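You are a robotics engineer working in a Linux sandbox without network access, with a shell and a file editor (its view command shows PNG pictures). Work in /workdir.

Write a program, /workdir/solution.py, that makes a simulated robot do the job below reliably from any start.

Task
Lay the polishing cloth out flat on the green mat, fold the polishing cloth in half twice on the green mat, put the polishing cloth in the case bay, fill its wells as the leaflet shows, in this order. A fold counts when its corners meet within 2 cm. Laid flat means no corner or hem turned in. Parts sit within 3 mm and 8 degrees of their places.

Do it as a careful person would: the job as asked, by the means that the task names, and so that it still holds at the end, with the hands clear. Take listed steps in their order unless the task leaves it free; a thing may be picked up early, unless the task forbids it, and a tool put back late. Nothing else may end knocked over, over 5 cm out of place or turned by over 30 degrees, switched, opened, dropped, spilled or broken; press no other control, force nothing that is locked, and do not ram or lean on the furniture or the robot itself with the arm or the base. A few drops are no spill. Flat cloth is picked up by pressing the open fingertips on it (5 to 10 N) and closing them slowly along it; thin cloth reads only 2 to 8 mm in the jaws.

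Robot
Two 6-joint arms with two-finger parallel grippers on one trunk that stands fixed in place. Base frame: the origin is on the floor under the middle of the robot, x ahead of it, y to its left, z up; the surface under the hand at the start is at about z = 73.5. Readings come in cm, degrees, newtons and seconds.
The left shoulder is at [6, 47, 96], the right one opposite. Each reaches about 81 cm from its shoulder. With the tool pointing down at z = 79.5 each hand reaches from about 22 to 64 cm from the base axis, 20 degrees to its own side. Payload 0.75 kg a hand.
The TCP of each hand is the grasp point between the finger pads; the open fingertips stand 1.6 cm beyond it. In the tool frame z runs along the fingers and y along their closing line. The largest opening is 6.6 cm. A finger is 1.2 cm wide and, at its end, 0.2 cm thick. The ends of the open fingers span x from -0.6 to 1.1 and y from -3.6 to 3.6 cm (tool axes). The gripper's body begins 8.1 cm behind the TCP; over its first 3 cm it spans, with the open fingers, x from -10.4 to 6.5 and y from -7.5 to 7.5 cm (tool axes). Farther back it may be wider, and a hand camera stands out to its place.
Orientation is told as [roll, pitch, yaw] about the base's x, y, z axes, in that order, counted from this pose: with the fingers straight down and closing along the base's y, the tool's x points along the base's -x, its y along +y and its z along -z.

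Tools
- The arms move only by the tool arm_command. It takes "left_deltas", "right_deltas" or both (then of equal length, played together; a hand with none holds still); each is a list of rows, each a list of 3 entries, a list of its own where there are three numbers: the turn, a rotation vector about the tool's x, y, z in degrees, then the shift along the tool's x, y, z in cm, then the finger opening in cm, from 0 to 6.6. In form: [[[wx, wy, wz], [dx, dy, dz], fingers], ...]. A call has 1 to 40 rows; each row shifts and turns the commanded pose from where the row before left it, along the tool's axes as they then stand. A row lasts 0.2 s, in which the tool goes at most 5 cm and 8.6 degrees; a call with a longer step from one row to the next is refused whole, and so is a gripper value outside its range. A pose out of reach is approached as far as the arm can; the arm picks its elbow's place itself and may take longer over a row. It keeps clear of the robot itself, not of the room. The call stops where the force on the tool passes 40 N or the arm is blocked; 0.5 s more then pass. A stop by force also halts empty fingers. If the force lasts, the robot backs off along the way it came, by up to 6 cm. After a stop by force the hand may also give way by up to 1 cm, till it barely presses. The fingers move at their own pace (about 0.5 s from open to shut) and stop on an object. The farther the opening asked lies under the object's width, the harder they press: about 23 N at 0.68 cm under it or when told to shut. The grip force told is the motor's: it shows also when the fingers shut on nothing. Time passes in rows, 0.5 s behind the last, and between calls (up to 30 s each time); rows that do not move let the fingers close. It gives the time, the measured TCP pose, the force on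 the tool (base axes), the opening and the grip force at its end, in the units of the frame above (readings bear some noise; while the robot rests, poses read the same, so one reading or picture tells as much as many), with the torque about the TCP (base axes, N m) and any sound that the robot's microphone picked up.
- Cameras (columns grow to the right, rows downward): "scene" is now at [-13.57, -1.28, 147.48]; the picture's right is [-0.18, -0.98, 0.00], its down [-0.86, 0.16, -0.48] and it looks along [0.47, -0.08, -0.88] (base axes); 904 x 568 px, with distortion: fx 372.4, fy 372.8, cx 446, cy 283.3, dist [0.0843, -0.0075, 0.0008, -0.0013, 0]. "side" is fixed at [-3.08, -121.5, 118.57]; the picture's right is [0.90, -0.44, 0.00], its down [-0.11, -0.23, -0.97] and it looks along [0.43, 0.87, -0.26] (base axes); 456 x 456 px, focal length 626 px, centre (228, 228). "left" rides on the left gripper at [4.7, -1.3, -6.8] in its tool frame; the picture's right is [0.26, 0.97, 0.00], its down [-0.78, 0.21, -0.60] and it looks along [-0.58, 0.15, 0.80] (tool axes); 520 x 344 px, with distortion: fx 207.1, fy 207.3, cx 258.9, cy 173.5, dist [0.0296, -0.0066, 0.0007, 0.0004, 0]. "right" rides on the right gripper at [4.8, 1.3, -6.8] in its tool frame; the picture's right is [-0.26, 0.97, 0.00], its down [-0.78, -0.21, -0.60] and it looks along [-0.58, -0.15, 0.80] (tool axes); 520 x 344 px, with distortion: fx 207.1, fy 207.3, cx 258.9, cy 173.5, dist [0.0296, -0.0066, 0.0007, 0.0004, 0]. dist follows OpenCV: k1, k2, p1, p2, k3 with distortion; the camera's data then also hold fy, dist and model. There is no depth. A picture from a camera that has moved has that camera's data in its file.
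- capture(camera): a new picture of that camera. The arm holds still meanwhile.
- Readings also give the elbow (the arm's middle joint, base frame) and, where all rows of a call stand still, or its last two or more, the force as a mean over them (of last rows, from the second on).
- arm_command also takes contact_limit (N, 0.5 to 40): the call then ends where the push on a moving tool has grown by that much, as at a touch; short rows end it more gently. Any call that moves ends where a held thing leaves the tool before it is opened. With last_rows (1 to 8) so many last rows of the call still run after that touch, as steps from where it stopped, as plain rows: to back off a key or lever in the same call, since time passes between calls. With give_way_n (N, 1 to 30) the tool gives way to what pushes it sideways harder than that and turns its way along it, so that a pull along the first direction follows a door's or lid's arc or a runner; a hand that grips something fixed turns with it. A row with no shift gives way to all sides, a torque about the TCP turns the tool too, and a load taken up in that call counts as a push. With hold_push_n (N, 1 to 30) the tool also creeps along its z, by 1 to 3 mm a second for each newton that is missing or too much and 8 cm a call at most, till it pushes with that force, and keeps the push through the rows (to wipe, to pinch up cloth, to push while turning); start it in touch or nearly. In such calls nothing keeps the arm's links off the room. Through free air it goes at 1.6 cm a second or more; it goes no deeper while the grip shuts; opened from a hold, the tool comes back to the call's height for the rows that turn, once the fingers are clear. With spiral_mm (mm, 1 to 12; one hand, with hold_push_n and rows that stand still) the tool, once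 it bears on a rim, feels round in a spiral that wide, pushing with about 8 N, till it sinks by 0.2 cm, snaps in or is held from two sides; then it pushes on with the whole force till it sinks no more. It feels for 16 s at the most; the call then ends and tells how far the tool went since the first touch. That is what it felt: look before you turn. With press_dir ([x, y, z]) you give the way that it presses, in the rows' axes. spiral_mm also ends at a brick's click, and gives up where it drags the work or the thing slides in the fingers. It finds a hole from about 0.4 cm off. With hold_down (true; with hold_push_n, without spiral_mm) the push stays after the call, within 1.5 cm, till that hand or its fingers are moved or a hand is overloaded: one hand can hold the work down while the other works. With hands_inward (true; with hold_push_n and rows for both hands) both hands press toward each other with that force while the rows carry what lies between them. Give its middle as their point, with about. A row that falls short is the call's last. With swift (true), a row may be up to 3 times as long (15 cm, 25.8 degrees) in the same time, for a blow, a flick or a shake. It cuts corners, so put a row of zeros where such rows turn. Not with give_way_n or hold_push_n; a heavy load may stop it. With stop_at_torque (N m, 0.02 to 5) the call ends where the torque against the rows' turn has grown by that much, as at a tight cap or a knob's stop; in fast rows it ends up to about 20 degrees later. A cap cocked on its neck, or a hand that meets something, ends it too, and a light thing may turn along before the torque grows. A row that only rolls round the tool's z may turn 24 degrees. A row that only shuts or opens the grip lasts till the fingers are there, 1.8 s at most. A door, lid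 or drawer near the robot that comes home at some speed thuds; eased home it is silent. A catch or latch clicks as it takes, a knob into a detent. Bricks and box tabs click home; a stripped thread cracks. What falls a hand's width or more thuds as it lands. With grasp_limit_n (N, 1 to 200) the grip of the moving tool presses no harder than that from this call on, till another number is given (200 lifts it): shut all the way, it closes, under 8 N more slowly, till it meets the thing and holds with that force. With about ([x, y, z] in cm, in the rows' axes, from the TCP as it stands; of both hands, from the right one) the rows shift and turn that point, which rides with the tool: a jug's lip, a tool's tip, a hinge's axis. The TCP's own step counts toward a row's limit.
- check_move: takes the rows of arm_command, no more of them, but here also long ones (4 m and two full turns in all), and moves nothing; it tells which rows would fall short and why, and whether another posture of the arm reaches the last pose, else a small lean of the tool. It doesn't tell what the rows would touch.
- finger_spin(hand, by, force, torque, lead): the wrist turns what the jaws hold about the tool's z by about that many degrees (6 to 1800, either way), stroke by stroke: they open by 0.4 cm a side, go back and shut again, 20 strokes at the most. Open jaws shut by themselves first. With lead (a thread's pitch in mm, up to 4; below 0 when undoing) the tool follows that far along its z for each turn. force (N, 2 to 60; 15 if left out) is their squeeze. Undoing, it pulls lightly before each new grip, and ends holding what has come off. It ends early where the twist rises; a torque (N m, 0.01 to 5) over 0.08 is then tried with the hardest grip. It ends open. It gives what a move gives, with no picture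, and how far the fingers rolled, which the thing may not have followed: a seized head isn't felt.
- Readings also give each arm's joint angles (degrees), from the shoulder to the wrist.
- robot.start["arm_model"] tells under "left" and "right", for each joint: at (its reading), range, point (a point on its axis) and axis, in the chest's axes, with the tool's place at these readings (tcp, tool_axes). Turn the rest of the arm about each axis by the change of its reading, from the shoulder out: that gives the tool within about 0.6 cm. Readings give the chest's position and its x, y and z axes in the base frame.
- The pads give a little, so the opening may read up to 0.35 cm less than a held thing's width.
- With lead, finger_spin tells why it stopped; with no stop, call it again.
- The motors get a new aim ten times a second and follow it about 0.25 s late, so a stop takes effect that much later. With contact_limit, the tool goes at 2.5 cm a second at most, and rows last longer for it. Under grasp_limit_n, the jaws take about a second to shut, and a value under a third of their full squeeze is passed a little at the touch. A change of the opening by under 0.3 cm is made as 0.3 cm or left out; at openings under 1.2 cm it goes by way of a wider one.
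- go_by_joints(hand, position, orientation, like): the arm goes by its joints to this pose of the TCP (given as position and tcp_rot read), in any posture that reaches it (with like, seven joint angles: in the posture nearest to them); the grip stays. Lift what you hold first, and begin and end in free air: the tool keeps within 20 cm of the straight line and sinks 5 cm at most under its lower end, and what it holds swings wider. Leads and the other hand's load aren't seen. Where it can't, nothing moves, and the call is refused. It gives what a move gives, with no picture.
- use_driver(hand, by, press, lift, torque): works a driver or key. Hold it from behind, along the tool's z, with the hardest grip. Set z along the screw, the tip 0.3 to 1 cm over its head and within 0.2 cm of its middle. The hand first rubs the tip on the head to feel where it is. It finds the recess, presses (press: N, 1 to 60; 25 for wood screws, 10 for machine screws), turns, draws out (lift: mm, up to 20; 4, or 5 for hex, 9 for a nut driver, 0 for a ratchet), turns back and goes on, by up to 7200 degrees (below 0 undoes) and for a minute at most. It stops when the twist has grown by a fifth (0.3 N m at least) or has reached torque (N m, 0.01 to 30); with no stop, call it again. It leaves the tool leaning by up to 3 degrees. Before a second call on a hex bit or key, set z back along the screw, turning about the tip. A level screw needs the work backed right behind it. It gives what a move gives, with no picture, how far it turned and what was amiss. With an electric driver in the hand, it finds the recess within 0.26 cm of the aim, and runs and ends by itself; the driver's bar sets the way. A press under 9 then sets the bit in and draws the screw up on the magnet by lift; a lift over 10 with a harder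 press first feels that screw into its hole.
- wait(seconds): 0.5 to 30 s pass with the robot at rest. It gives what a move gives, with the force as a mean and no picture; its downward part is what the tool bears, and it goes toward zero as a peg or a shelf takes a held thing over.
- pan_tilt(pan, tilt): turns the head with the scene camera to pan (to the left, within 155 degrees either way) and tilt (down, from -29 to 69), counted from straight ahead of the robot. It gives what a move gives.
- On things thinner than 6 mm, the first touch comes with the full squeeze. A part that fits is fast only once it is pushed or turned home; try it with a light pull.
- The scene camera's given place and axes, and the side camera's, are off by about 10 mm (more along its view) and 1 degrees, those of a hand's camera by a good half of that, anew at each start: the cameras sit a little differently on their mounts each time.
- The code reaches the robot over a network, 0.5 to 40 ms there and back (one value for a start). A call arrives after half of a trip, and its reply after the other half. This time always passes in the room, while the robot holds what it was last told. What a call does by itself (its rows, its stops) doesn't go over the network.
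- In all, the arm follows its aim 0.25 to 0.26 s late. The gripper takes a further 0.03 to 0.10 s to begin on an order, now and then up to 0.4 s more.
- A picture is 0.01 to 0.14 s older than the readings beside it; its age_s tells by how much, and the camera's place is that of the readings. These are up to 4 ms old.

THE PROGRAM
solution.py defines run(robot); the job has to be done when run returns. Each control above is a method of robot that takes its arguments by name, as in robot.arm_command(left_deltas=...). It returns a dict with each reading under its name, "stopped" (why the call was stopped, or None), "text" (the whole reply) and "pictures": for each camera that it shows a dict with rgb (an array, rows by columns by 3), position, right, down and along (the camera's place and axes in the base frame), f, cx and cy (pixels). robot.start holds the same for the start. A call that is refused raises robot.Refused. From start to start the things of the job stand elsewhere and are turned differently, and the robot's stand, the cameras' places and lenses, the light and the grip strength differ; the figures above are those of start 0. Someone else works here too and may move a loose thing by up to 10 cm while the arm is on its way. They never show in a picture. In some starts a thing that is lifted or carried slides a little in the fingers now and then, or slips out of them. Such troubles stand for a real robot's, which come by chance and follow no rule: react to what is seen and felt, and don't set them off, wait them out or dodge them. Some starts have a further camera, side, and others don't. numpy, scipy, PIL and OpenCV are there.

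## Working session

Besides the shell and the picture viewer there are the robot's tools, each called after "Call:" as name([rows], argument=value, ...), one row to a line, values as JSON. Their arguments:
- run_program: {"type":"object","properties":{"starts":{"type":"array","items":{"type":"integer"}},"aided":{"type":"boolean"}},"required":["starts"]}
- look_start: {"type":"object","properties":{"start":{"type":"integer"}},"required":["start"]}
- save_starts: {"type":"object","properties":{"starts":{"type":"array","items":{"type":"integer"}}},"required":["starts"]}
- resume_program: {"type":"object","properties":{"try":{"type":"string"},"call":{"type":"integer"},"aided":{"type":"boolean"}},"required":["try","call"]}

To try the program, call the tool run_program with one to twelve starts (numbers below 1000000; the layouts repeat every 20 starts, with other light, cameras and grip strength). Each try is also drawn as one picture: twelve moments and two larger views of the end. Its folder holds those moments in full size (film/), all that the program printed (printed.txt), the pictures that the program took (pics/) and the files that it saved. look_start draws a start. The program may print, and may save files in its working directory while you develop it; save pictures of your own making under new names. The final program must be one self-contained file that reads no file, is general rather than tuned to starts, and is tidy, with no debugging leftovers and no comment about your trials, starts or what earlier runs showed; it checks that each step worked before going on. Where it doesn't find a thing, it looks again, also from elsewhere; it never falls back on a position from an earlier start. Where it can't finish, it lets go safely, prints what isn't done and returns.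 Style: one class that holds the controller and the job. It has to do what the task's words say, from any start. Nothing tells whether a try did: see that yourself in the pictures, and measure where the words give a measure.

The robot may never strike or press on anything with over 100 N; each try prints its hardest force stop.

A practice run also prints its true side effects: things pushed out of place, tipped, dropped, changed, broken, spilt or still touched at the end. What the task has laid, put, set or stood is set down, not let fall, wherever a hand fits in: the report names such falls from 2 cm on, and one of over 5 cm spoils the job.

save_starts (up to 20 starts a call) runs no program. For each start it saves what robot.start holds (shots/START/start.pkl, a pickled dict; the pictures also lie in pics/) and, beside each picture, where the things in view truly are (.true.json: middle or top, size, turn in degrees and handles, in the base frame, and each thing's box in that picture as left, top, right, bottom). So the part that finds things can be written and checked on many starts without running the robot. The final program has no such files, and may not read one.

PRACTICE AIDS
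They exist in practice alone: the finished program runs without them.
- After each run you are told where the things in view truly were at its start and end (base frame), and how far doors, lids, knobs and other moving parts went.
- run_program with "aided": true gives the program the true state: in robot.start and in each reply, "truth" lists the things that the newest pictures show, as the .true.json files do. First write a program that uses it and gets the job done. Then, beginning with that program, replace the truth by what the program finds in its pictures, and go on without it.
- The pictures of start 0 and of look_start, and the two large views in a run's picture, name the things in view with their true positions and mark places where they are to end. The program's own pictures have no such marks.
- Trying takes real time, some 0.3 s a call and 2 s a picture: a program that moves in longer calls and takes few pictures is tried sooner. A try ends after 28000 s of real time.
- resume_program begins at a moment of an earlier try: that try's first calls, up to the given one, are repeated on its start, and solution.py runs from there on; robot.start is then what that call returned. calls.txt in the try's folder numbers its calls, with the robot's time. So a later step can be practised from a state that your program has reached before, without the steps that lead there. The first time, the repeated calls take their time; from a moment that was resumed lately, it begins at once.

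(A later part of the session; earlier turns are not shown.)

```bash
cd /workdir && wc -l src/*.py solution.py dev.py mock.py && cat solution.py
```

```text
   159 src/00_head.py
   239 src/10_arms.py
   234 src/20_cams.py
   115 src/30_cloth_sight.py
   149 src/40_cloth_hand.py
   160 src/45_flat.py
   242 src/50_fold.py
   241 src/60_parts_sight.py
   159 src/70_parts.py
    58 src/90_job.py
   201 solution.py
   137 dev.py
    56 mock.py
  2150 total
import sys; sys.path.insert(0,'/workdir')
from dev import *
from dev import print
import traceback
class X(Dev):
    def draw_out(self, sight):
        goal = self.drawing_goal(); hand='left'
        corner = min(sight["corners"], key=lambda c: min(self.corner_doubt(c), 4) / 2 + c["tip"] @ vec(1, 0.8, 0) / 3)
        if not self.VIRTUAL:
            if self.take_corners({hand: corner}): self.drag(hand)
            return
        point, axes = self.corner_spot(hand, corner, 2.6)
        self.approach({hand: (point + UP * 4.5, axes)}, OPEN)
        corner = self.corner_from_hand(hand, corner) or corner
        point, axes = self.corner_spot(hand, corner, 2.6)
        self.approach({hand: (point + UP * 4, axes)}, 2.6)
        self.touch_down({hand: (point, axes)}); self.trace('down',[hand])
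        back = heading(point - goal)
        self.slide({hand: goal + toward(back) * 1.5}, np.clip(wrap(back - 15 - corner["yaw"]), -60, 60))
    def hem_to_take(self, sight):
        right = min(sight["corners"], key=lambda c: norm(c["tip"] - self.drawing_goal()))
        def cost(c):
            hem = c["tip"] - right["tip"]
            line = right["tip"] + hem * np.linspace(0.1, 0.9, 9)[:, None]
            astray = norm(line[:, None] - sight["outline"]).min(1).max()
            ahead = np.cross(hem, sight["outline"].mean(0) - right["tip"])[2] < 0
            return min(self.corner_doubt(c), 4) + astray / 2 + abs(norm(hem) - 28.5) / 3 + 6 * ahead
        left = min(sight["corners"], key=cost)
        return cost(left), {"left": left, "right": right}, -1
    def take_corners(self, corners, inset=1.1):
        if len(corners) < 2 or not self.EDGE: return super().take_corners(corners, inset)
        corners = dict(corners)
        along = unit(at_height(corners["left"]["tip"] - corners["right"]["tip"], 0))
        def spot(h, more):
            c = corners[h]; hem = c["yaw"] - SIDE[h] * c["angle"] / -2
            inward = hem - SIDE[h] * 90
            return self.corner_spot(h, {"tip": c["tip"] + toward(hem) * (1.3 + more), "yaw": inward}, 0.6 + more / 2, 90), inward
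        for more in (0, 0.4, 0.8):
            spots = {h: spot(h, more)[0] for h in corners if not self.holds_cloth(h)}
            if None in spots.values(): return False
            self.approach({h: (point + UP * 4.5, axes) for h, (point, axes) in spots.items()}, OPEN)
            for h in spots:
                corners[h] = self.corner_from_hand(h, corners[h]) or corners[h]
                spots[h], inward = spot(h, more)
                if spots[h] is None: return False
                self.grip_turn[h] = yaw_of(spots[h][1]) - (inward + SIDE[h] * 45)
            self.approach({h: (point + UP * 4, axes) for h, (point, axes) in spots.items()}, 3 + 2 * more)
            self.pinch(spots)
            if all(self.holds_cloth(h) for h in corners): return True
        return False
    def laying_path(self, span, way=-1):
        y, height = self.laying_line() + max(0, span - CLOTH) / 2, CLOTH + 2.5
        brink = self.mat[0] - 28
        for end in self.mat[0] + 10 - np.arange(0, 15, 0.5):
            path = [self.hem_stations(x, y, z, span, -1, lean) for x, z, lean in (
                (self.mat[0] - 14, height, 25), (brink, height, 10), (brink, 20, 0), (brink + 12, 10, 0), (end - 9, 3, 0), (end - 2, 1, 0), (end, 0.5, 0))]
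            if self.ways_along(path[-1:] * 2):
                return path if self.ways_along(path, 1) else None
    def lay_out(self, corners, way):
        way=-1
        path = self.take_corners(corners) and self.laying_path(CLOTH - 1, way)
        if not path:
            print('NOTE nopath'); return
        x, y, _ = (path[0]["left"][0] + path[0]["right"][0]) / 2
        lifted = {h: (point + UP * 4, yaw, lean) for h, (point, yaw, lean) in zip(HANDS, map(self.station, HANDS))}
        gap = min(self.hand_gap() - 0.5, 25.5)
        if not (self.carry([lifted, self.hem_stations(x, y, CLOTH - 7, min(gap, 24), way, 25)], 3.5)
                and self.carry([self.hem_stations(x, y, CLOTH + 3, gap, way, 25)], 1.4)):
            return
        span = self.draw_taut(lambda span: self.hem_stations(x, y, CLOTH + 3, span, way, 25), gap + 1, 44, 3.1)
        self.trace("hang %.1f way %d" % (span, way), HANDS)
        if not all(self.holds_cloth(h) for h in HANDS):
            return
        path = self.laying_path(span + 0.8, way)
        if path and self.carry(path[:3], 3):
            self.carry(path[3:], 2.2)
        self.trace("laid", HANDS)
        if all(self.holds_cloth(h) and self.pose(h)[0][2] < MAT_Z + 3 for h in HANDS):
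            self.let_go(*HANDS,opening=3.6)
    def sliding_axes(self, hand, start, end):
        far = max(start, end, key=lambda p: norm(p - self.shoulder[hand])); out = self.bearing(hand, far)
        for change in sorted(range(-90, 91, 15), key=abs):
            for lean in range(0, 47 - abs(change) // 3, 2):
                axes = turn(toward(out - 90) * lean) @ tool_axes(out + change)
                if self.reaches(hand, far - UP * 1.2, axes, 1.5):
                    if min(self.clearance(p, axes, 0) for p in (start, end)) > 0.8: return axes
                    break
    def pull_corners(self, sight):
        corners = {h: self.box_corner(sight, 45 * SIDE[h]) for h in HANDS}
        near = {h: self.box_corner(sight, 135 * SIDE[h])["tip"] for h in HANDS}
        across = unit(at_height(near["left"] - near["right"], 0)); ahead = np.cross(across, UP)
        rest = max(0.5, self.mat[0] - 17.7 - min(p[0] for p in near.values()))
        middle = (near["left"] + near["right"]) / 2 + ahead * (29.6 + rest)
        goals = {h: middle + across * SIDE[h] * 15.2 for h in HANDS}
        def plan(h):
            for inset in np.arange(2.2, 9, 0.5):
                off = toward(corners[h]["yaw"]) * inset
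                start, end = at_height(corners[h]["tip"] + off, MAT_Z), at_height(goals[h] - unit(ahead + across * SIDE[h]) * inset, MAT_Z)
                axes = self.sliding_axes(h, start, end)
                if axes is not None:
                    return start + UP * (0.1 + 0.49 * np.sin(np.radians(lean_of(axes)))), axes, end
        plans = {h: plan(h) for h in HANDS}
        if None in plans.values(): print('NOTE noplan'); return
        self.approach({h: (p + UP * 6, a) for h, (p, a, _) in plans.items()}, OPEN)
        for h in HANDS:
            seen = self.corner_from_hand(h, corners[h])
            print('corner',h,(corners[h]['tip']-self.mat).round(1),seen and ((seen['tip']-self.mat).round(1),round(seen['yaw']),round(seen['angle'])),'goal',(goals[h]-self.mat).round(1))
            corners[h] = seen or corners[h]; plans[h] = plan(h) or plans[h]
        self.approach({h: (p + UP * 4.5, a) for h, (p, a, _) in plans.items()}, 0)
        self.touch_down({h: plans[h][:2] for h in HANDS}); self.trace('down',HANDS)
        self.slide({h: plans[h][2] for h in HANDS})
    def strip_spots(self, hem, fold):
        across = heading(hem - fold); options=[]
        def poses(hand, point, yaws, leans):
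            for yaw, penalty in yaws:
                for lean in leans:
                    spot = at_height(point, MAT_Z + 0.1 + 0.49 * np.sin(np.radians(lean))), tool_axes(yaw, lean)
                    if self.reaches(hand, spot[0] - UP * 1.2, spot[1], 1.7) and self.clearance(*spot, 4.8) > 0.6:
                        yield penalty + lean / 4, spot
        if self.HEM_EDGE:
            lefts = poses("left", hem - toward(across) * 1.0, [(across - 90 + k, abs(k) / 2) for k in (0, 10, 20)], (0, 10, 20, 30, 40))
            rights = list(poses("right", fold + toward(across) * 1.0, [(across + 90 - k, abs(k) / 3) for k in (0, 15, 30)], (10, 20, 30, 36, 42)))
        else:
            lefts = poses("left", hem, [(across - k, k / 2) for k in (0, 10, 20)], (0, 6, 12, 18, 24))
            rights = list(poses("right", fold + toward(across) * 1.6, [(across + k, k / 6) for k in (0, 15, 30, 45, 60)], (24, 30, 36, 42)))
        for a, left in lefts:
            for b, right in rights:
                apart = self.hands_apart(left, right)
                options.append((a + b + 12 * max(0, 3 - apart), apart, {"left": left, "right": right}))
        best = min(options, key=lambda o: o[0], default=None)
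        if best: self.last_apart = (round(best[1], 1), {h: (round(yaw_of(p[1])), round(lean_of(p[1]))) for h, p in best[2].items()})
        return best and best[2]
    def take_strip(self, sight):
        hem, fold = ((self.box_corner(sight, way)["tip"] + self.box_corner(sight, -way)["tip"]) / 2 for way in (45, 135))
        across = unit(hem - fold)
        spots = self.strip_spots(hem, fold)
        if spots is None: return False
        print('apart', self.last_apart)
        def hover(left, right, opening=4.6):
            return {h: (place, spots[h][1], opening) for h, place in (("left", left), ("right", right))}
        self.approach({h: place[:2] for h, place in hover(hem + UP * 12, fold + UP * 12 - across * 4).items()}, OPEN)
        hem = self.edge_near(self.look_placed("left"), hem, across)
        fold = self.edge_near(self.look_placed("right"), fold, across)
        if hem is None or fold is None: return False
        c=self.corners(); far=c[np.argsort(c[:,0])]; print('hem',(hem-self.mat).round(1),'fold',(fold-self.mat).round(1),'true',(c-self.mat).round(1).tolist())
        if not self.HEM_EDGE:
            self.play(self.route([hover(hem + UP * 4.5 - across * 1.8, fold + UP * 8 - across * 7)], 3))
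            point = spots["left"][0] + across * ((hem - spots["left"][0]) @ across - 1.8)
            self.touch_down({"left": (point, spots["left"][1])})
            self.slide({"left": self.pose("left")[0] - across * 2})
        self.play(self.route([hover(hem + UP * 4, fold + UP * 4), {"left": (None, None, None)}], 3))
        was = hem
        hem, fold = self.edge_near(self.look("left"), hem, across), self.edge_near(self.look("right"), fold, across)
        spots = None if hem is None or fold is None else self.strip_spots(hem - across * 0.2 * (not self.HEM_EDGE), fold)
        if spots is None: return False
        print('retreat %.1f' % ((was - hem) @ across), self.last_apart)
        if self.HEM_EDGE: self.grip({h: [3.4] for h in HANDS})
        self.across = heading(across)
        return self.pinch(spots)
    def fold_again(self, sight):
        if not self.take_strip(sight): return False
        held = {h: self.aim(h) for h in HANDS}; middle = at_height(held["left"][0] + held["right"][0], 2 * MAT_Z) / 2
        def poses(centre, across, z):
            rotation = turn(UP * (across - self.across))
            return {h: (at_height(centre + rotation @ (point - middle), MAT_Z + z), rotation @ axes, None) for h, (point, axes) in held.items()}
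        def path(end, across):
            return [poses(middle, self.across, 8), poses(middle, self.across, 16)] + [poses(end + toward(across + 90) * back, across, z) for back, z in ((13, 17), (19, 15.5), (11, 8.3), (5, 3.5), (0, 1.3))]
        def cost(place):
            end, across = place
            square = np.array([end + toward(across) * side + toward(across + 90) * back for side in (-8, 8) for back in (-0.5, 15.2)])
            ways = path(end, across)
            if np.abs((square - self.mat) @ self.mat_axes)[:, :2].max() > MAT / 2 - 0.2 or not all(self.reaches(h, *way[h][:2], 1) for way in ways for h in HANDS): return np.inf
            room = min(self.clearance(*way[h][:2], 3) for way in ways[-2:] for h in HANDS)
            return abs(across) / 10 - (end - self.mat) @ vec(0.6, 0.2, 0) + 40 * max(0, 1 - room)
        places = [(self.on_mat(x, y), across) for x in np.arange(-10, 1, 1.5) for y in range(-15, 3) for across in (0, 15, 30, 45)]
        end, across = min(places, key=cost)
        self.trace("square at %s %d cost %.0f" % (end - self.mat, across, cost((end, across))), [])
        ways = path(end, across)
        if not self.play(self.route(ways[:2], 1.5)): return False
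        c=truth(self); print('R hung z',(c[:,2]-MAT_Z).round(1),'x',(c[:,0]-middle[0]).round(1),[self.reading[h+'_opening'] for h in HANDS]); view(self,'scene','hung',middle+UP*8,16)
        if not (self.play(self.route(ways[2:3], 2)) and self.play(self.route(ways[3:], 3))): return False
        self.trace("laid", HANDS)
        self.let_go(*HANDS, opening=2)
        return True
def run(robot):
    s=Dev(robot); s.__class__=X
    try:
        s.setup(); s.survey(); v=START//20; s.VIRTUAL=v%2; s.EDGE=v//2%2; s.HEM_EDGE=v//4%2
        print('R variant virtual',s.VIRTUAL,'edge',s.EDGE,'hem_edge',s.HEM_EDGE)
        em=s.edge_middle; s.edge_middle=lambda c,m,i,a=0:em(c,m,i,0.8)
        s.draw_out(s.see_cloth()); s.put_down(); sight=s.see_cloth()
        s.lay_out(*s.hem_to_take(sight)[1:]); s.put_down(); sight=s.see_cloth(); report(s,'lay',sight)
        if sight['area']>700:
            for i in range(2):
                s.pull_corners(sight); sight=s.see_cloth(); report(s,'pull',sight)
                if sight['area']>848: break
            if s.fold_once(sight):
                sight=s.see_cloth(); c=s.corners(); d=np.sort(norm(c[:,None]-c[None]),1)[:,1]; print('R fold1',d,'x',(c[:,0]-s.mat[0]).round(1),'w %.1f'%sight['sides'][0],'#%d'%(s.k-1))
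                ok=s.fold_again(sight); s.put_down(); s.see_cloth(); print('R',ok); spread(s)
    except Exception: print(traceback.format_exc())
    finally: s.held=None; s.look_away()
```

```bash
cd /workdir && cat src/00_head.py src/10_arms.py
```

```text
"""Lay out and fold a polishing cloth, put it in its case and fill the case's wells.

Lengths are in cm and angles in degrees, in the robot's base frame. A pose is
(point, axes) of the middle between the fingertips, where it truly is.
"""
import re

import cv2
import numpy as np
from scipy.optimize import least_squares
from scipy.spatial.transform import Rotation

HANDS = ("left", "right")
SIDE = {"left": 1, "right": -1}
UP = np.array([0.0, 0.0, 1.0])
TOOL_DOWN = np.diag([-1.0, 1.0, -1.0])
TIP = np.array([0.4, 0.0, 1.6])     # the fingertips, from the TCP in tool axes
UPPER_ARM, FOREARM, HAND = 30.6, 30.0, 20.0
OPEN = 6.6
BODY = np.array([                   # boxes round the gripper, in tool axes from the fingertips
    [[-3.4, -7.5, -10.1], [2.6, 7.5, -6.6]],
    [[-10.8, -2.5, -14.6], [2.6, 2.5, -9.7]],
    [[2.6, -3.5, -11.0], [6.3, 3.5, -7.9]],
    [[-4.5, -4.5, -23.0], [4.5, 4.5, -10.0]]])

TABLE_Z = 73.5
MAT_Z = 73.7
TRAVEL_Z = 88.0                     # fingertips at this height clear all that stands on the table
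MAT = 37.0                          # side of the green mat
CLOTH = 30.0                        # side of the cloth
CASE_Z = 75.7                       # top of the case's block of wells
FLOOR_Z = 73.9                      # floor of the wells and the bay
WELL_DEPTH = 1.68                   # below the chamfer
BAY = np.array([0.0, 5.0, 0.0])     # the bay's middle, in the case's axes

# The parts in the leaflet's order. well: x, y and radius in the case's axes; grip: the fingertips' height
# over the foot; bands: (bottom, top, radius, colour) from the foot up; rings: (height, radius, half the arc)
# of the edges that the camera of the holding hand sees.
PARTS = {
    "dust blower": {
        "well": (7.2, -12.1, 1.27), "grip": 3.5,
        "bands": ((0, 3.4, 1.2, "red"), (3.4, 5.7, 1.8, "red"), (5.7, 8.8, 0.3, None)),
        "rings": ((0, 1.18, 40), (6.8, 0.33, 110), (8.8, 0.17, 180))},
    "lens spray": {
        "well": (7.2, -7.1, 1.47), "grip": 3.6,
        "bands": ((0, 2.8, 1.4, None), (2.8, 6.4, 1.4, "cool"), (6.4, 8.8, 0.9, "blue")),
        "rings": ((0, 1.4, 70), (2.37, 1.41, 70), (5.0, 1.41, 60), (6.26, 0.94, 80), (8.8, 0.8, 180))},
    "dusting brush": {
        "well": (1.82, -12.1, 1.02), "grip": 2.8,
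        "bands": ((0, 4.0, 0.95, "dark"), (4.0, 5.3, 0.8, None), (5.3, 7.2, 0.95, "brown")),
        "rings": ((0, 0.95, 70), (4.1, 0.8, 70), (5.3, 0.74, 70), (7.2, 0.68, 180))},
    "swab tube": {
        "well": (1.82, -7.1, 1.17), "grip": 4.2,
        "bands": ((0, 2.2, 1.1, None), (2.2, 4.9, 1.1, "dark"), (4.9, 6.5, 1.1, None), (6.5, 7.6, 1.15, "yellow")),
        "rings": ((0, 1.1, 70), (2.53, 1.11, 70), (5.1, 1.11, 60), (6.35, 1.16, 60), (7.55, 1.17, 180))},
    "grease pot": {
        "well": (-2.58, -9.6, 1.88), "grip": 2.1,
        "bands": ((0, 2.6, 1.78, None), (2.6, 3.6, 1.85, "slate")),
        "rings": ((0, 1.8, 60), (2.6, 1.86, 60), (3.6, 1.85, 180))},
    "green filter": {
        "well": (-7.2, -12.1, 1.69), "grip": 1.9,
        "bands": ((0, 3.2, 1.6, "green"),), "rings": ((0, 1.6, 60), (3.2, 1.6, 180))},
    "red filter": {
        "well": (-7.2, -7.1, 1.69), "grip": 1.9,
        "bands": ((0, 3.2, 1.6, "red"),), "rings": ((0, 1.6, 60), (3.2, 1.6, 180))}}


def vec(*values):
    return np.array(values, float)


def norm(v):
    return np.linalg.norm(v, axis=-1)


def unit(v):
    return v / np.maximum(norm(v), 1e-9)[..., None]


def turn(rotvec):
    return Rotation.from_rotvec(rotvec, degrees=True).as_matrix()


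def rotvec(matrix):
    return Rotation.from_matrix(matrix).as_rotvec(degrees=True)


def heading(v):
    return np.degrees(np.arctan2(v[1], v[0]))


def toward(angle):
    return vec(np.cos(np.radians(angle)), np.sin(np.radians(angle)), 0)


def wrap(angle, period=360.0):
    return (angle + period / 2) % period - period / 2


def above(value, limit, width):
    """A soft test: 0 well under the limit, 1 well over it."""
    return np.clip((value - limit) / width + 0.5, 0, 1)


def at_height(point, z):
    return vec(point[0], point[1], z)


def grid(half_x, half_y, step):
    """Level offsets round the origin."""
    x, y = np.meshgrid(*(np.arange(-half, half + step / 2, step) for half in (half_x, half_y)))
    return np.stack([x.ravel(), y.ravel(), np.zeros(x.size)], -1)


def yaw_of(axes):
    """The yaw of a tool once it is stood upright the shortest way."""
    upright = turn(unit(np.cross(axes[:, 2], -UP)) * lean_of(axes)) @ axes
    return heading(-upright[:, 0])


def lean_of(axes):
    return np.degrees(np.arccos(np.clip(-axes[2, 2], -1, 1)))


def tool_axes(yaw, lean=0.0):
    """Fingers down, leaning forward along yaw, closing level and across it."""
    return turn(UP * yaw) @ turn(vec(0, -lean, 0)) @ TOOL_DOWN


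class Job:
    """The controller and the job."""

    def __init__(self, robot):
        self.robot = robot
        self.reading = robot.start
        self.shoulder = {h: np.add(robot.start["arm_model"][h]["point"][1], robot.start["chest position"])
                         for h in HANDS}
        self.command = {h: self.read_tcp(h) for h in HANDS}
        self.opening = {h: OPEN for h in HANDS}
        self.arm_errors = {h: [] for h in HANDS}
        self.told_mount, self.mount = {}, {}
        for h in HANDS:
            camera = self.camera_of(robot.start["pictures"][h])
            point, axes = self.command[h]
            self.told_mount[h] = (axes.T @ (camera["at"] - point) - TIP, axes.T @ camera["axes"])
            self.mount[h] = self.told_mount[h]
        self.gains = {name: np.ones(3) for name in HANDS + ("scene",)}
        self.head_error = np.zeros(6)
        self.mat, self.mat_axes = None, np.eye(3)
        self.grip_turn = {h: 0 for h in HANDS}
        self.grip_doubt = {h: np.inf for h in HANDS}
        self.let_go_at = []
        self.fold_heading = 0
        self.held, self.lean = None, 0
        self.case, self.case_axes = None, np.eye(3)
        self.places = {}
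        self.seated = []
        self.done = []

    # ------------------------------------------------------------------ arms

    def read_tcp(self, hand):
        angles = self.reading[hand + "_tcp_rot"]
        axes = Rotation.from_euler("xyz", angles, degrees=True).as_matrix() @ TOOL_DOWN
        return np.array(self.reading[hand + "_position"], float), axes

    def arm_plane(self, hand, point, axes):
        """The turn into the arm's upright plane, and a key for how near two postures are."""
        wrist = point - HAND * axes[:, 2]
        return turn(UP * heading(wrist - self.shoulder[hand])), np.r_[point, wrist]

    def arm_error(self, hand, point, axes):
        """Shift and turn from a read pose to the true one, smoothed over all sightings but the last."""
        if not self.arm_errors[hand]:
            return np.zeros(3), np.eye(3)
        plane, key = self.arm_plane(hand, point, axes)
        keys, errors = (np.array(column) for column in zip(*self.arm_errors[hand][-40:]))

        def likeness(a):
            return 4 + np.exp(-(norm(a - keys) / 45) ** 2) + 0.05 * np.exp(-(norm(a - keys) / 20) ** 2)

        noise = np.diag([0.1] * (len(keys) - 1) + [0.001])
        error = likeness(key) @ np.linalg.solve(likeness(keys[:, None]) + noise, errors)
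        return plane @ error[:3], turn(plane @ error[3:])

    def note_arm_error(self, hand, read, true):
        plane, key = self.arm_plane(hand, *read)
        error = np.r_[plane.T @ (true[0] - read[0]), plane.T @ rotvec(true[1] @ read[1].T)]
        self.arm_errors[hand].append((key, error))

    def true_pose(self, hand, point, axes):
        shift, rotation = self.arm_error(hand, point, axes)
        return point + shift, rotation @ axes

    def tcp_for(self, hand, point, axes):
        read = point, axes
        for _ in range(3):
            shift, rotation = self.arm_error(hand, *read)
            read = point - shift, rotation.T @ axes
        return read[0] - read[1] @ TIP, read[1]

    def pose(self, hand):
        """Where the fingertips are."""
        point, axes = self.read_tcp(hand)
        return self.true_pose(hand, point + axes @ TIP, axes)

    def aim(self, hand):
        """Where the fingertips are told to be."""
        point, axes = self.command[hand]
        return self.true_pose(hand, point + axes @ TIP, axes)

    def reaches(self, hand, point, axes, margin=2.4):
        shift, rotation = self.arm_error(hand, point, axes)
        axes = rotation.T @ axes
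        wrist = point - shift - axes @ TIP - HAND * axes[:, 2] - self.shoulder[hand]
        span, out = norm(wrist), norm(wrist[:2])
        if not 16 < span < UPPER_ARM + FOREARM - margin:
            return False
        rise = np.arctan2(out, wrist[2]) - np.arccos((UPPER_ARM ** 2 + span ** 2 - FOREARM ** 2)
                                                     / (2 * UPPER_ARM * span))
        elbow = UPPER_ARM * (toward(heading(wrist)) * np.sin(rise) + UP * np.cos(rise))
        forearm = unit(wrist - elbow)
        bent_down = np.cross(forearm, axes[:, 2]) @ toward(heading(wrist) + 90)
        return np.degrees(rise) < 81.3 - margin and bent_down > 0.3 and forearm @ axes[:, 2] > -0.5

    @staticmethod
    def gripper_boxes(opening):
        fingers = np.array([[[-half, opening / 2, top], [half, opening / 2 + thick, top + 1.65]]
                            for half, thick, top in ((1.1, 0.9, -1.65), (1.6, 1.6, -3.3), (2.1, 2.3, -4.95), (2.6, 3, -6.6))])
        return np.concatenate([BODY, fingers])

    def off_gripper(self, points, pose, opening):
        """How far each of the points is from a gripper in this pose."""
        boxes, local = self.gripper_boxes(opening), (points - pose[0]) @ pose[1]
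        local[:, 1] = np.abs(local[:, 1])
        return norm(np.maximum(np.maximum(boxes[:, :1] - local, local - boxes[:, 1:]), 0)).min(0)

    def clearance(self, point, axes, opening=OPEN, ignore=()):
        """How far the gripper stays from the parts and, unless it works on one of them (ignore), the case."""
        balls = [np.r_[foot + axis * z, radius] for name, (foot, axis) in self.places.items() if name not in ignore
                 for low, high, radius, _ in PARTS[name]["bands"] for z in np.linspace(low + radius / 3, high - radius / 3, 3)]
        if self.case is not None and not ignore:
            balls += [np.r_[self.in_case(x, 14, CASE_Z - 0.8), 1] for x in np.arange(-9, 9.1, 1.2)]
        if not balls:
            return np.inf
        balls = np.array(balls)
        return (self.off_gripper(balls[:, :3], (point, axes), opening) - balls[:, 3]).min()

    def hands_apart(self, left, right):
        """How far the two grippers stay from each other in these poses."""
        shares = np.stack(np.meshgrid(*[np.linspace(0, 1, 5)] * 3), -1).reshape(-1, 1, 3)
        points = (BODY[:, 0] + shares * (BODY[:, 1] - BODY[:, 0])).reshape(-1, 3)
        return min(self.off_gripper(a[0] + points @ a[1].T, b, 4).min() for a, b in ((left, right), (right, left)))

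    def bearing(self, hand, point):
        return heading(point - self.shoulder[hand])

    def leaning(self, hand, point, yaw=None, wish=0):
        """Tool axes with this yaw that lean away from the shoulder as near to the wish as the reach allows."""
        out = self.bearing(hand, point)
        for lean in np.r_[np.arange(wish, 85, 2), np.arange(wish - 2, -1, -2)]:
            axes = turn(toward(out - 90) * lean) @ tool_axes(out if yaw is None else yaw)
            if self.reaches(hand, point, axes):
                return axes
        return None

    def route(self, ways, step=4.0):
        """Rows of TCP poses through the waypoints; each is {hand: (point, axes, opening)}."""
        now = {h: self.command[h] + (self.opening[h],) for way in ways for h in way}
        rows = {h: [] for h in now}
        for way in ways:
            goal = dict(now)
            for h, (point, axes, opening) in way.items():
                pose = now[h][:2] if point is None else self.tcp_for(h, point, axes)
                goal[h] = pose + (now[h][2] if opening is None else opening,)
            turns = {h: rotvec(now[h][1].T @ goal[h][1]) for h in now}
            count = max(max(norm(goal[h][0] - now[h][0]) / step, norm(turns[h]) / 8.3) for h in now)
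            count = max(1, int(np.ceil(count)))
            for h in now:
                rows[h] += [(now[h][0] + (goal[h][0] - now[h][0]) * f, now[h][1] @ turn(turns[h] * f), goal[h][2])
                            for f in np.arange(1, count + 1) / count]
            now = goal
        return rows

    def play(self, rows, **options):
        """Send the rows; False if the robot stopped on the way."""
        for first in range(0, len(next(iter(rows.values()))), 40):
            passed, deltas = {}, {}
            for h in rows:
                passed[h] = [self.command[h] + (self.opening[h],)] + rows[h][first:first + 40]
                deltas[h + "_deltas"] = [[rotvec(a[1].T @ b[1]).tolist(), (a[1].T @ (b[0] - a[0])).tolist(),
                                          float(b[2])] for a, b in zip(passed[h], passed[h][1:])]
            lags = {h: self.command[h][0] - self.read_tcp(h)[0] for h in rows}
            self.reading = self.robot.arm_command(**deltas, **options)
            short = [line for line in self.reading["text"].splitlines() if "short by" in line]
            stop = self.reading["stopped"] or "".join(short)
            for h in rows:
                point, axes, self.opening[h] = passed[h][-1]
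                self.command[h] = (point, axes)
                if stop:
                    self.resume_after_stop(h, passed[h], stop, lags[h])
            if stop:
                return False
        return True

    def resume_after_stop(self, hand, passed, stop, lag):
        """After a stop the command lies on the rows' line, as far as the tool got."""
        found = re.search(r"row (\d+)", stop)
        row = min(int(found.group(1)), len(passed) - 1) if found else len(passed) - 1
        self.opening[hand] = passed[row][2]
        point, axes = self.read_tcp(hand)
        if "now the measured one" in stop and (hand in stop or "hand)" not in stop):
            self.command[hand] = (point, axes)
            return
        best = np.inf
        for a, b in zip(passed[:row], passed[1:row + 1]):
            for f in np.linspace(0, 1, 11):
                pose = (a[0] + (b[0] - a[0]) * f, a[1] @ turn(rotvec(a[1].T @ b[1]) * f))
                miss = norm(pose[0] - point) + 0.05 * norm(rotvec(pose[1].T @ axes))
                if miss < best:
                    best, self.command[hand] = miss, pose
        if best > 2.5 or hand + " hand out of reach" in stop:
            self.command[hand] = (point + lag, axes)

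    def move(self, hand, point, axes=None, opening=None, step=4.0, rest=0, **options):
        axes = self.aim(hand)[1] if axes is None else axes
        ways = [{hand: (point, axes, opening)}] + [{hand: (None, None, None)}] * rest
        return self.play(self.route(ways, step), **options)

    def steer(self, goals, **options):
        """One step to {hand: (point, axes)} that also makes up for how far the hand trails."""
        way = {}
        for h, (point, axes) in goals.items():
            (at, turned), (aim, aimed) = self.pose(h), self.aim(h)
            lag, twist = aim - at, rotvec(aimed @ turned.T)
            way[h] = (point + lag / max(1, norm(lag) / 2.5), turn(twist / max(1, norm(twist) / 7)) @ axes, None)
        return self.play(self.route([way], 1.5), **options)

    def station(self, hand, point=None, axes=None):
        """A pose, by default the present aim, as (point, yaw, least lean) with the yaw as the wrist counts it."""
        if point is None:
            point, axes = self.aim(hand)
        out = self.bearing(hand, point)
        return point, out + wrap(yaw_of(axes) - out), lean_of(axes)

    def ways_along(self, stations, step=4.6):
        """Waypoints through a list of {hand: station} that lean as the reach needs; None if out of reach."""
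        ways = []
        for start, end in zip(stations, stations[1:]):
            count = int(max(max(norm(end[h][0] - start[h][0]) / step, abs(end[h][1] - start[h][1]) / 24) for h in end)) + 1
            for f in np.arange(1, count + 1) / count:
                ways.append({})
                for h in end:
                    point, yaw, least = (u + (v - u) * f for u, v in zip(start[h], end[h]))
                    ways[-1][h] = (point, self.leaning(h, point, yaw, least), None)
                    if ways[-1][h][1] is None:
                        return None
        return ways

    def room_along(self, stations):
        """The least clearance on the way through these stations; far below zero if they are out of reach."""
        ways = self.ways_along(stations[:1] + stations)
        return -99 if ways is None else min(self.clearance(*way[h][:2], 3) for way in ways for h in way)

    def carry(self, stations, step=2.5, **options):
        """Take the hands together from where they are through a list of {hand: station}."""
        ways = self.ways_along([{h: self.station(h) for h in stations[0]}] + stations, step)
        return ways is not None and self.play(self.route(ways, 4.95), **options)

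    def approach(self, poses, opening):
        """Go over everything on the table to {hand: (point, axes)}."""
        start = {h: self.station(h) for h in poses}
        end = {h: self.station(h, *poses[h]) for h in poses}
        stations = [start]
        if any(norm((end[h][0] - start[h][0])[:2]) > 6 or abs(end[h][1] - start[h][1]) > 30 for h in poses):
            stations += [{h: (at_height(p, max(p[2], TRAVEL_Z)), yaw, lean) for h, (p, yaw, lean) in place.items()}
                         for place in (start, end)]
        ways = (self.ways_along(stations) or []) + [{h: poses[h] + (None,) for h in poses}]
        ways = [{h: way[h][:2] + (opening,) for h in way} for way in ways]
        return self.play(self.route(ways + [{h: (None, None, None) for h in poses}], 4.8))

    def grip(self, openings, **options):
        """Work the fingers through {hand: openings} with the arms still."""
        count = max(len(o) for o in openings.values())
        return self.play({h: [self.command[h] + (o[min(i, len(o) - 1)],) for i in range(count)]
                          for h, o in openings.items()}, **options)

    def parking(self, hand):
        return self.shoulder[hand] + vec(18, 0, 8), tool_axes(-10 * SIDE[hand])

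    def park(self, *hands):
        """Raise the hands, then draw them back beside the shoulders."""
        hands, opening = hands or HANDS, None if self.held else OPEN
        if not self.approach({h: self.parking(h) for h in hands}, opening):
            for h in 2 * hands[::-1]:
                point = self.pose(h)[0]
                self.move(h, point + UP * 2 - toward(self.bearing(h, point)) * 6 * (point[2] > TABLE_Z + 1.5))
                self.approach({h: self.parking(h)}, opening)
```

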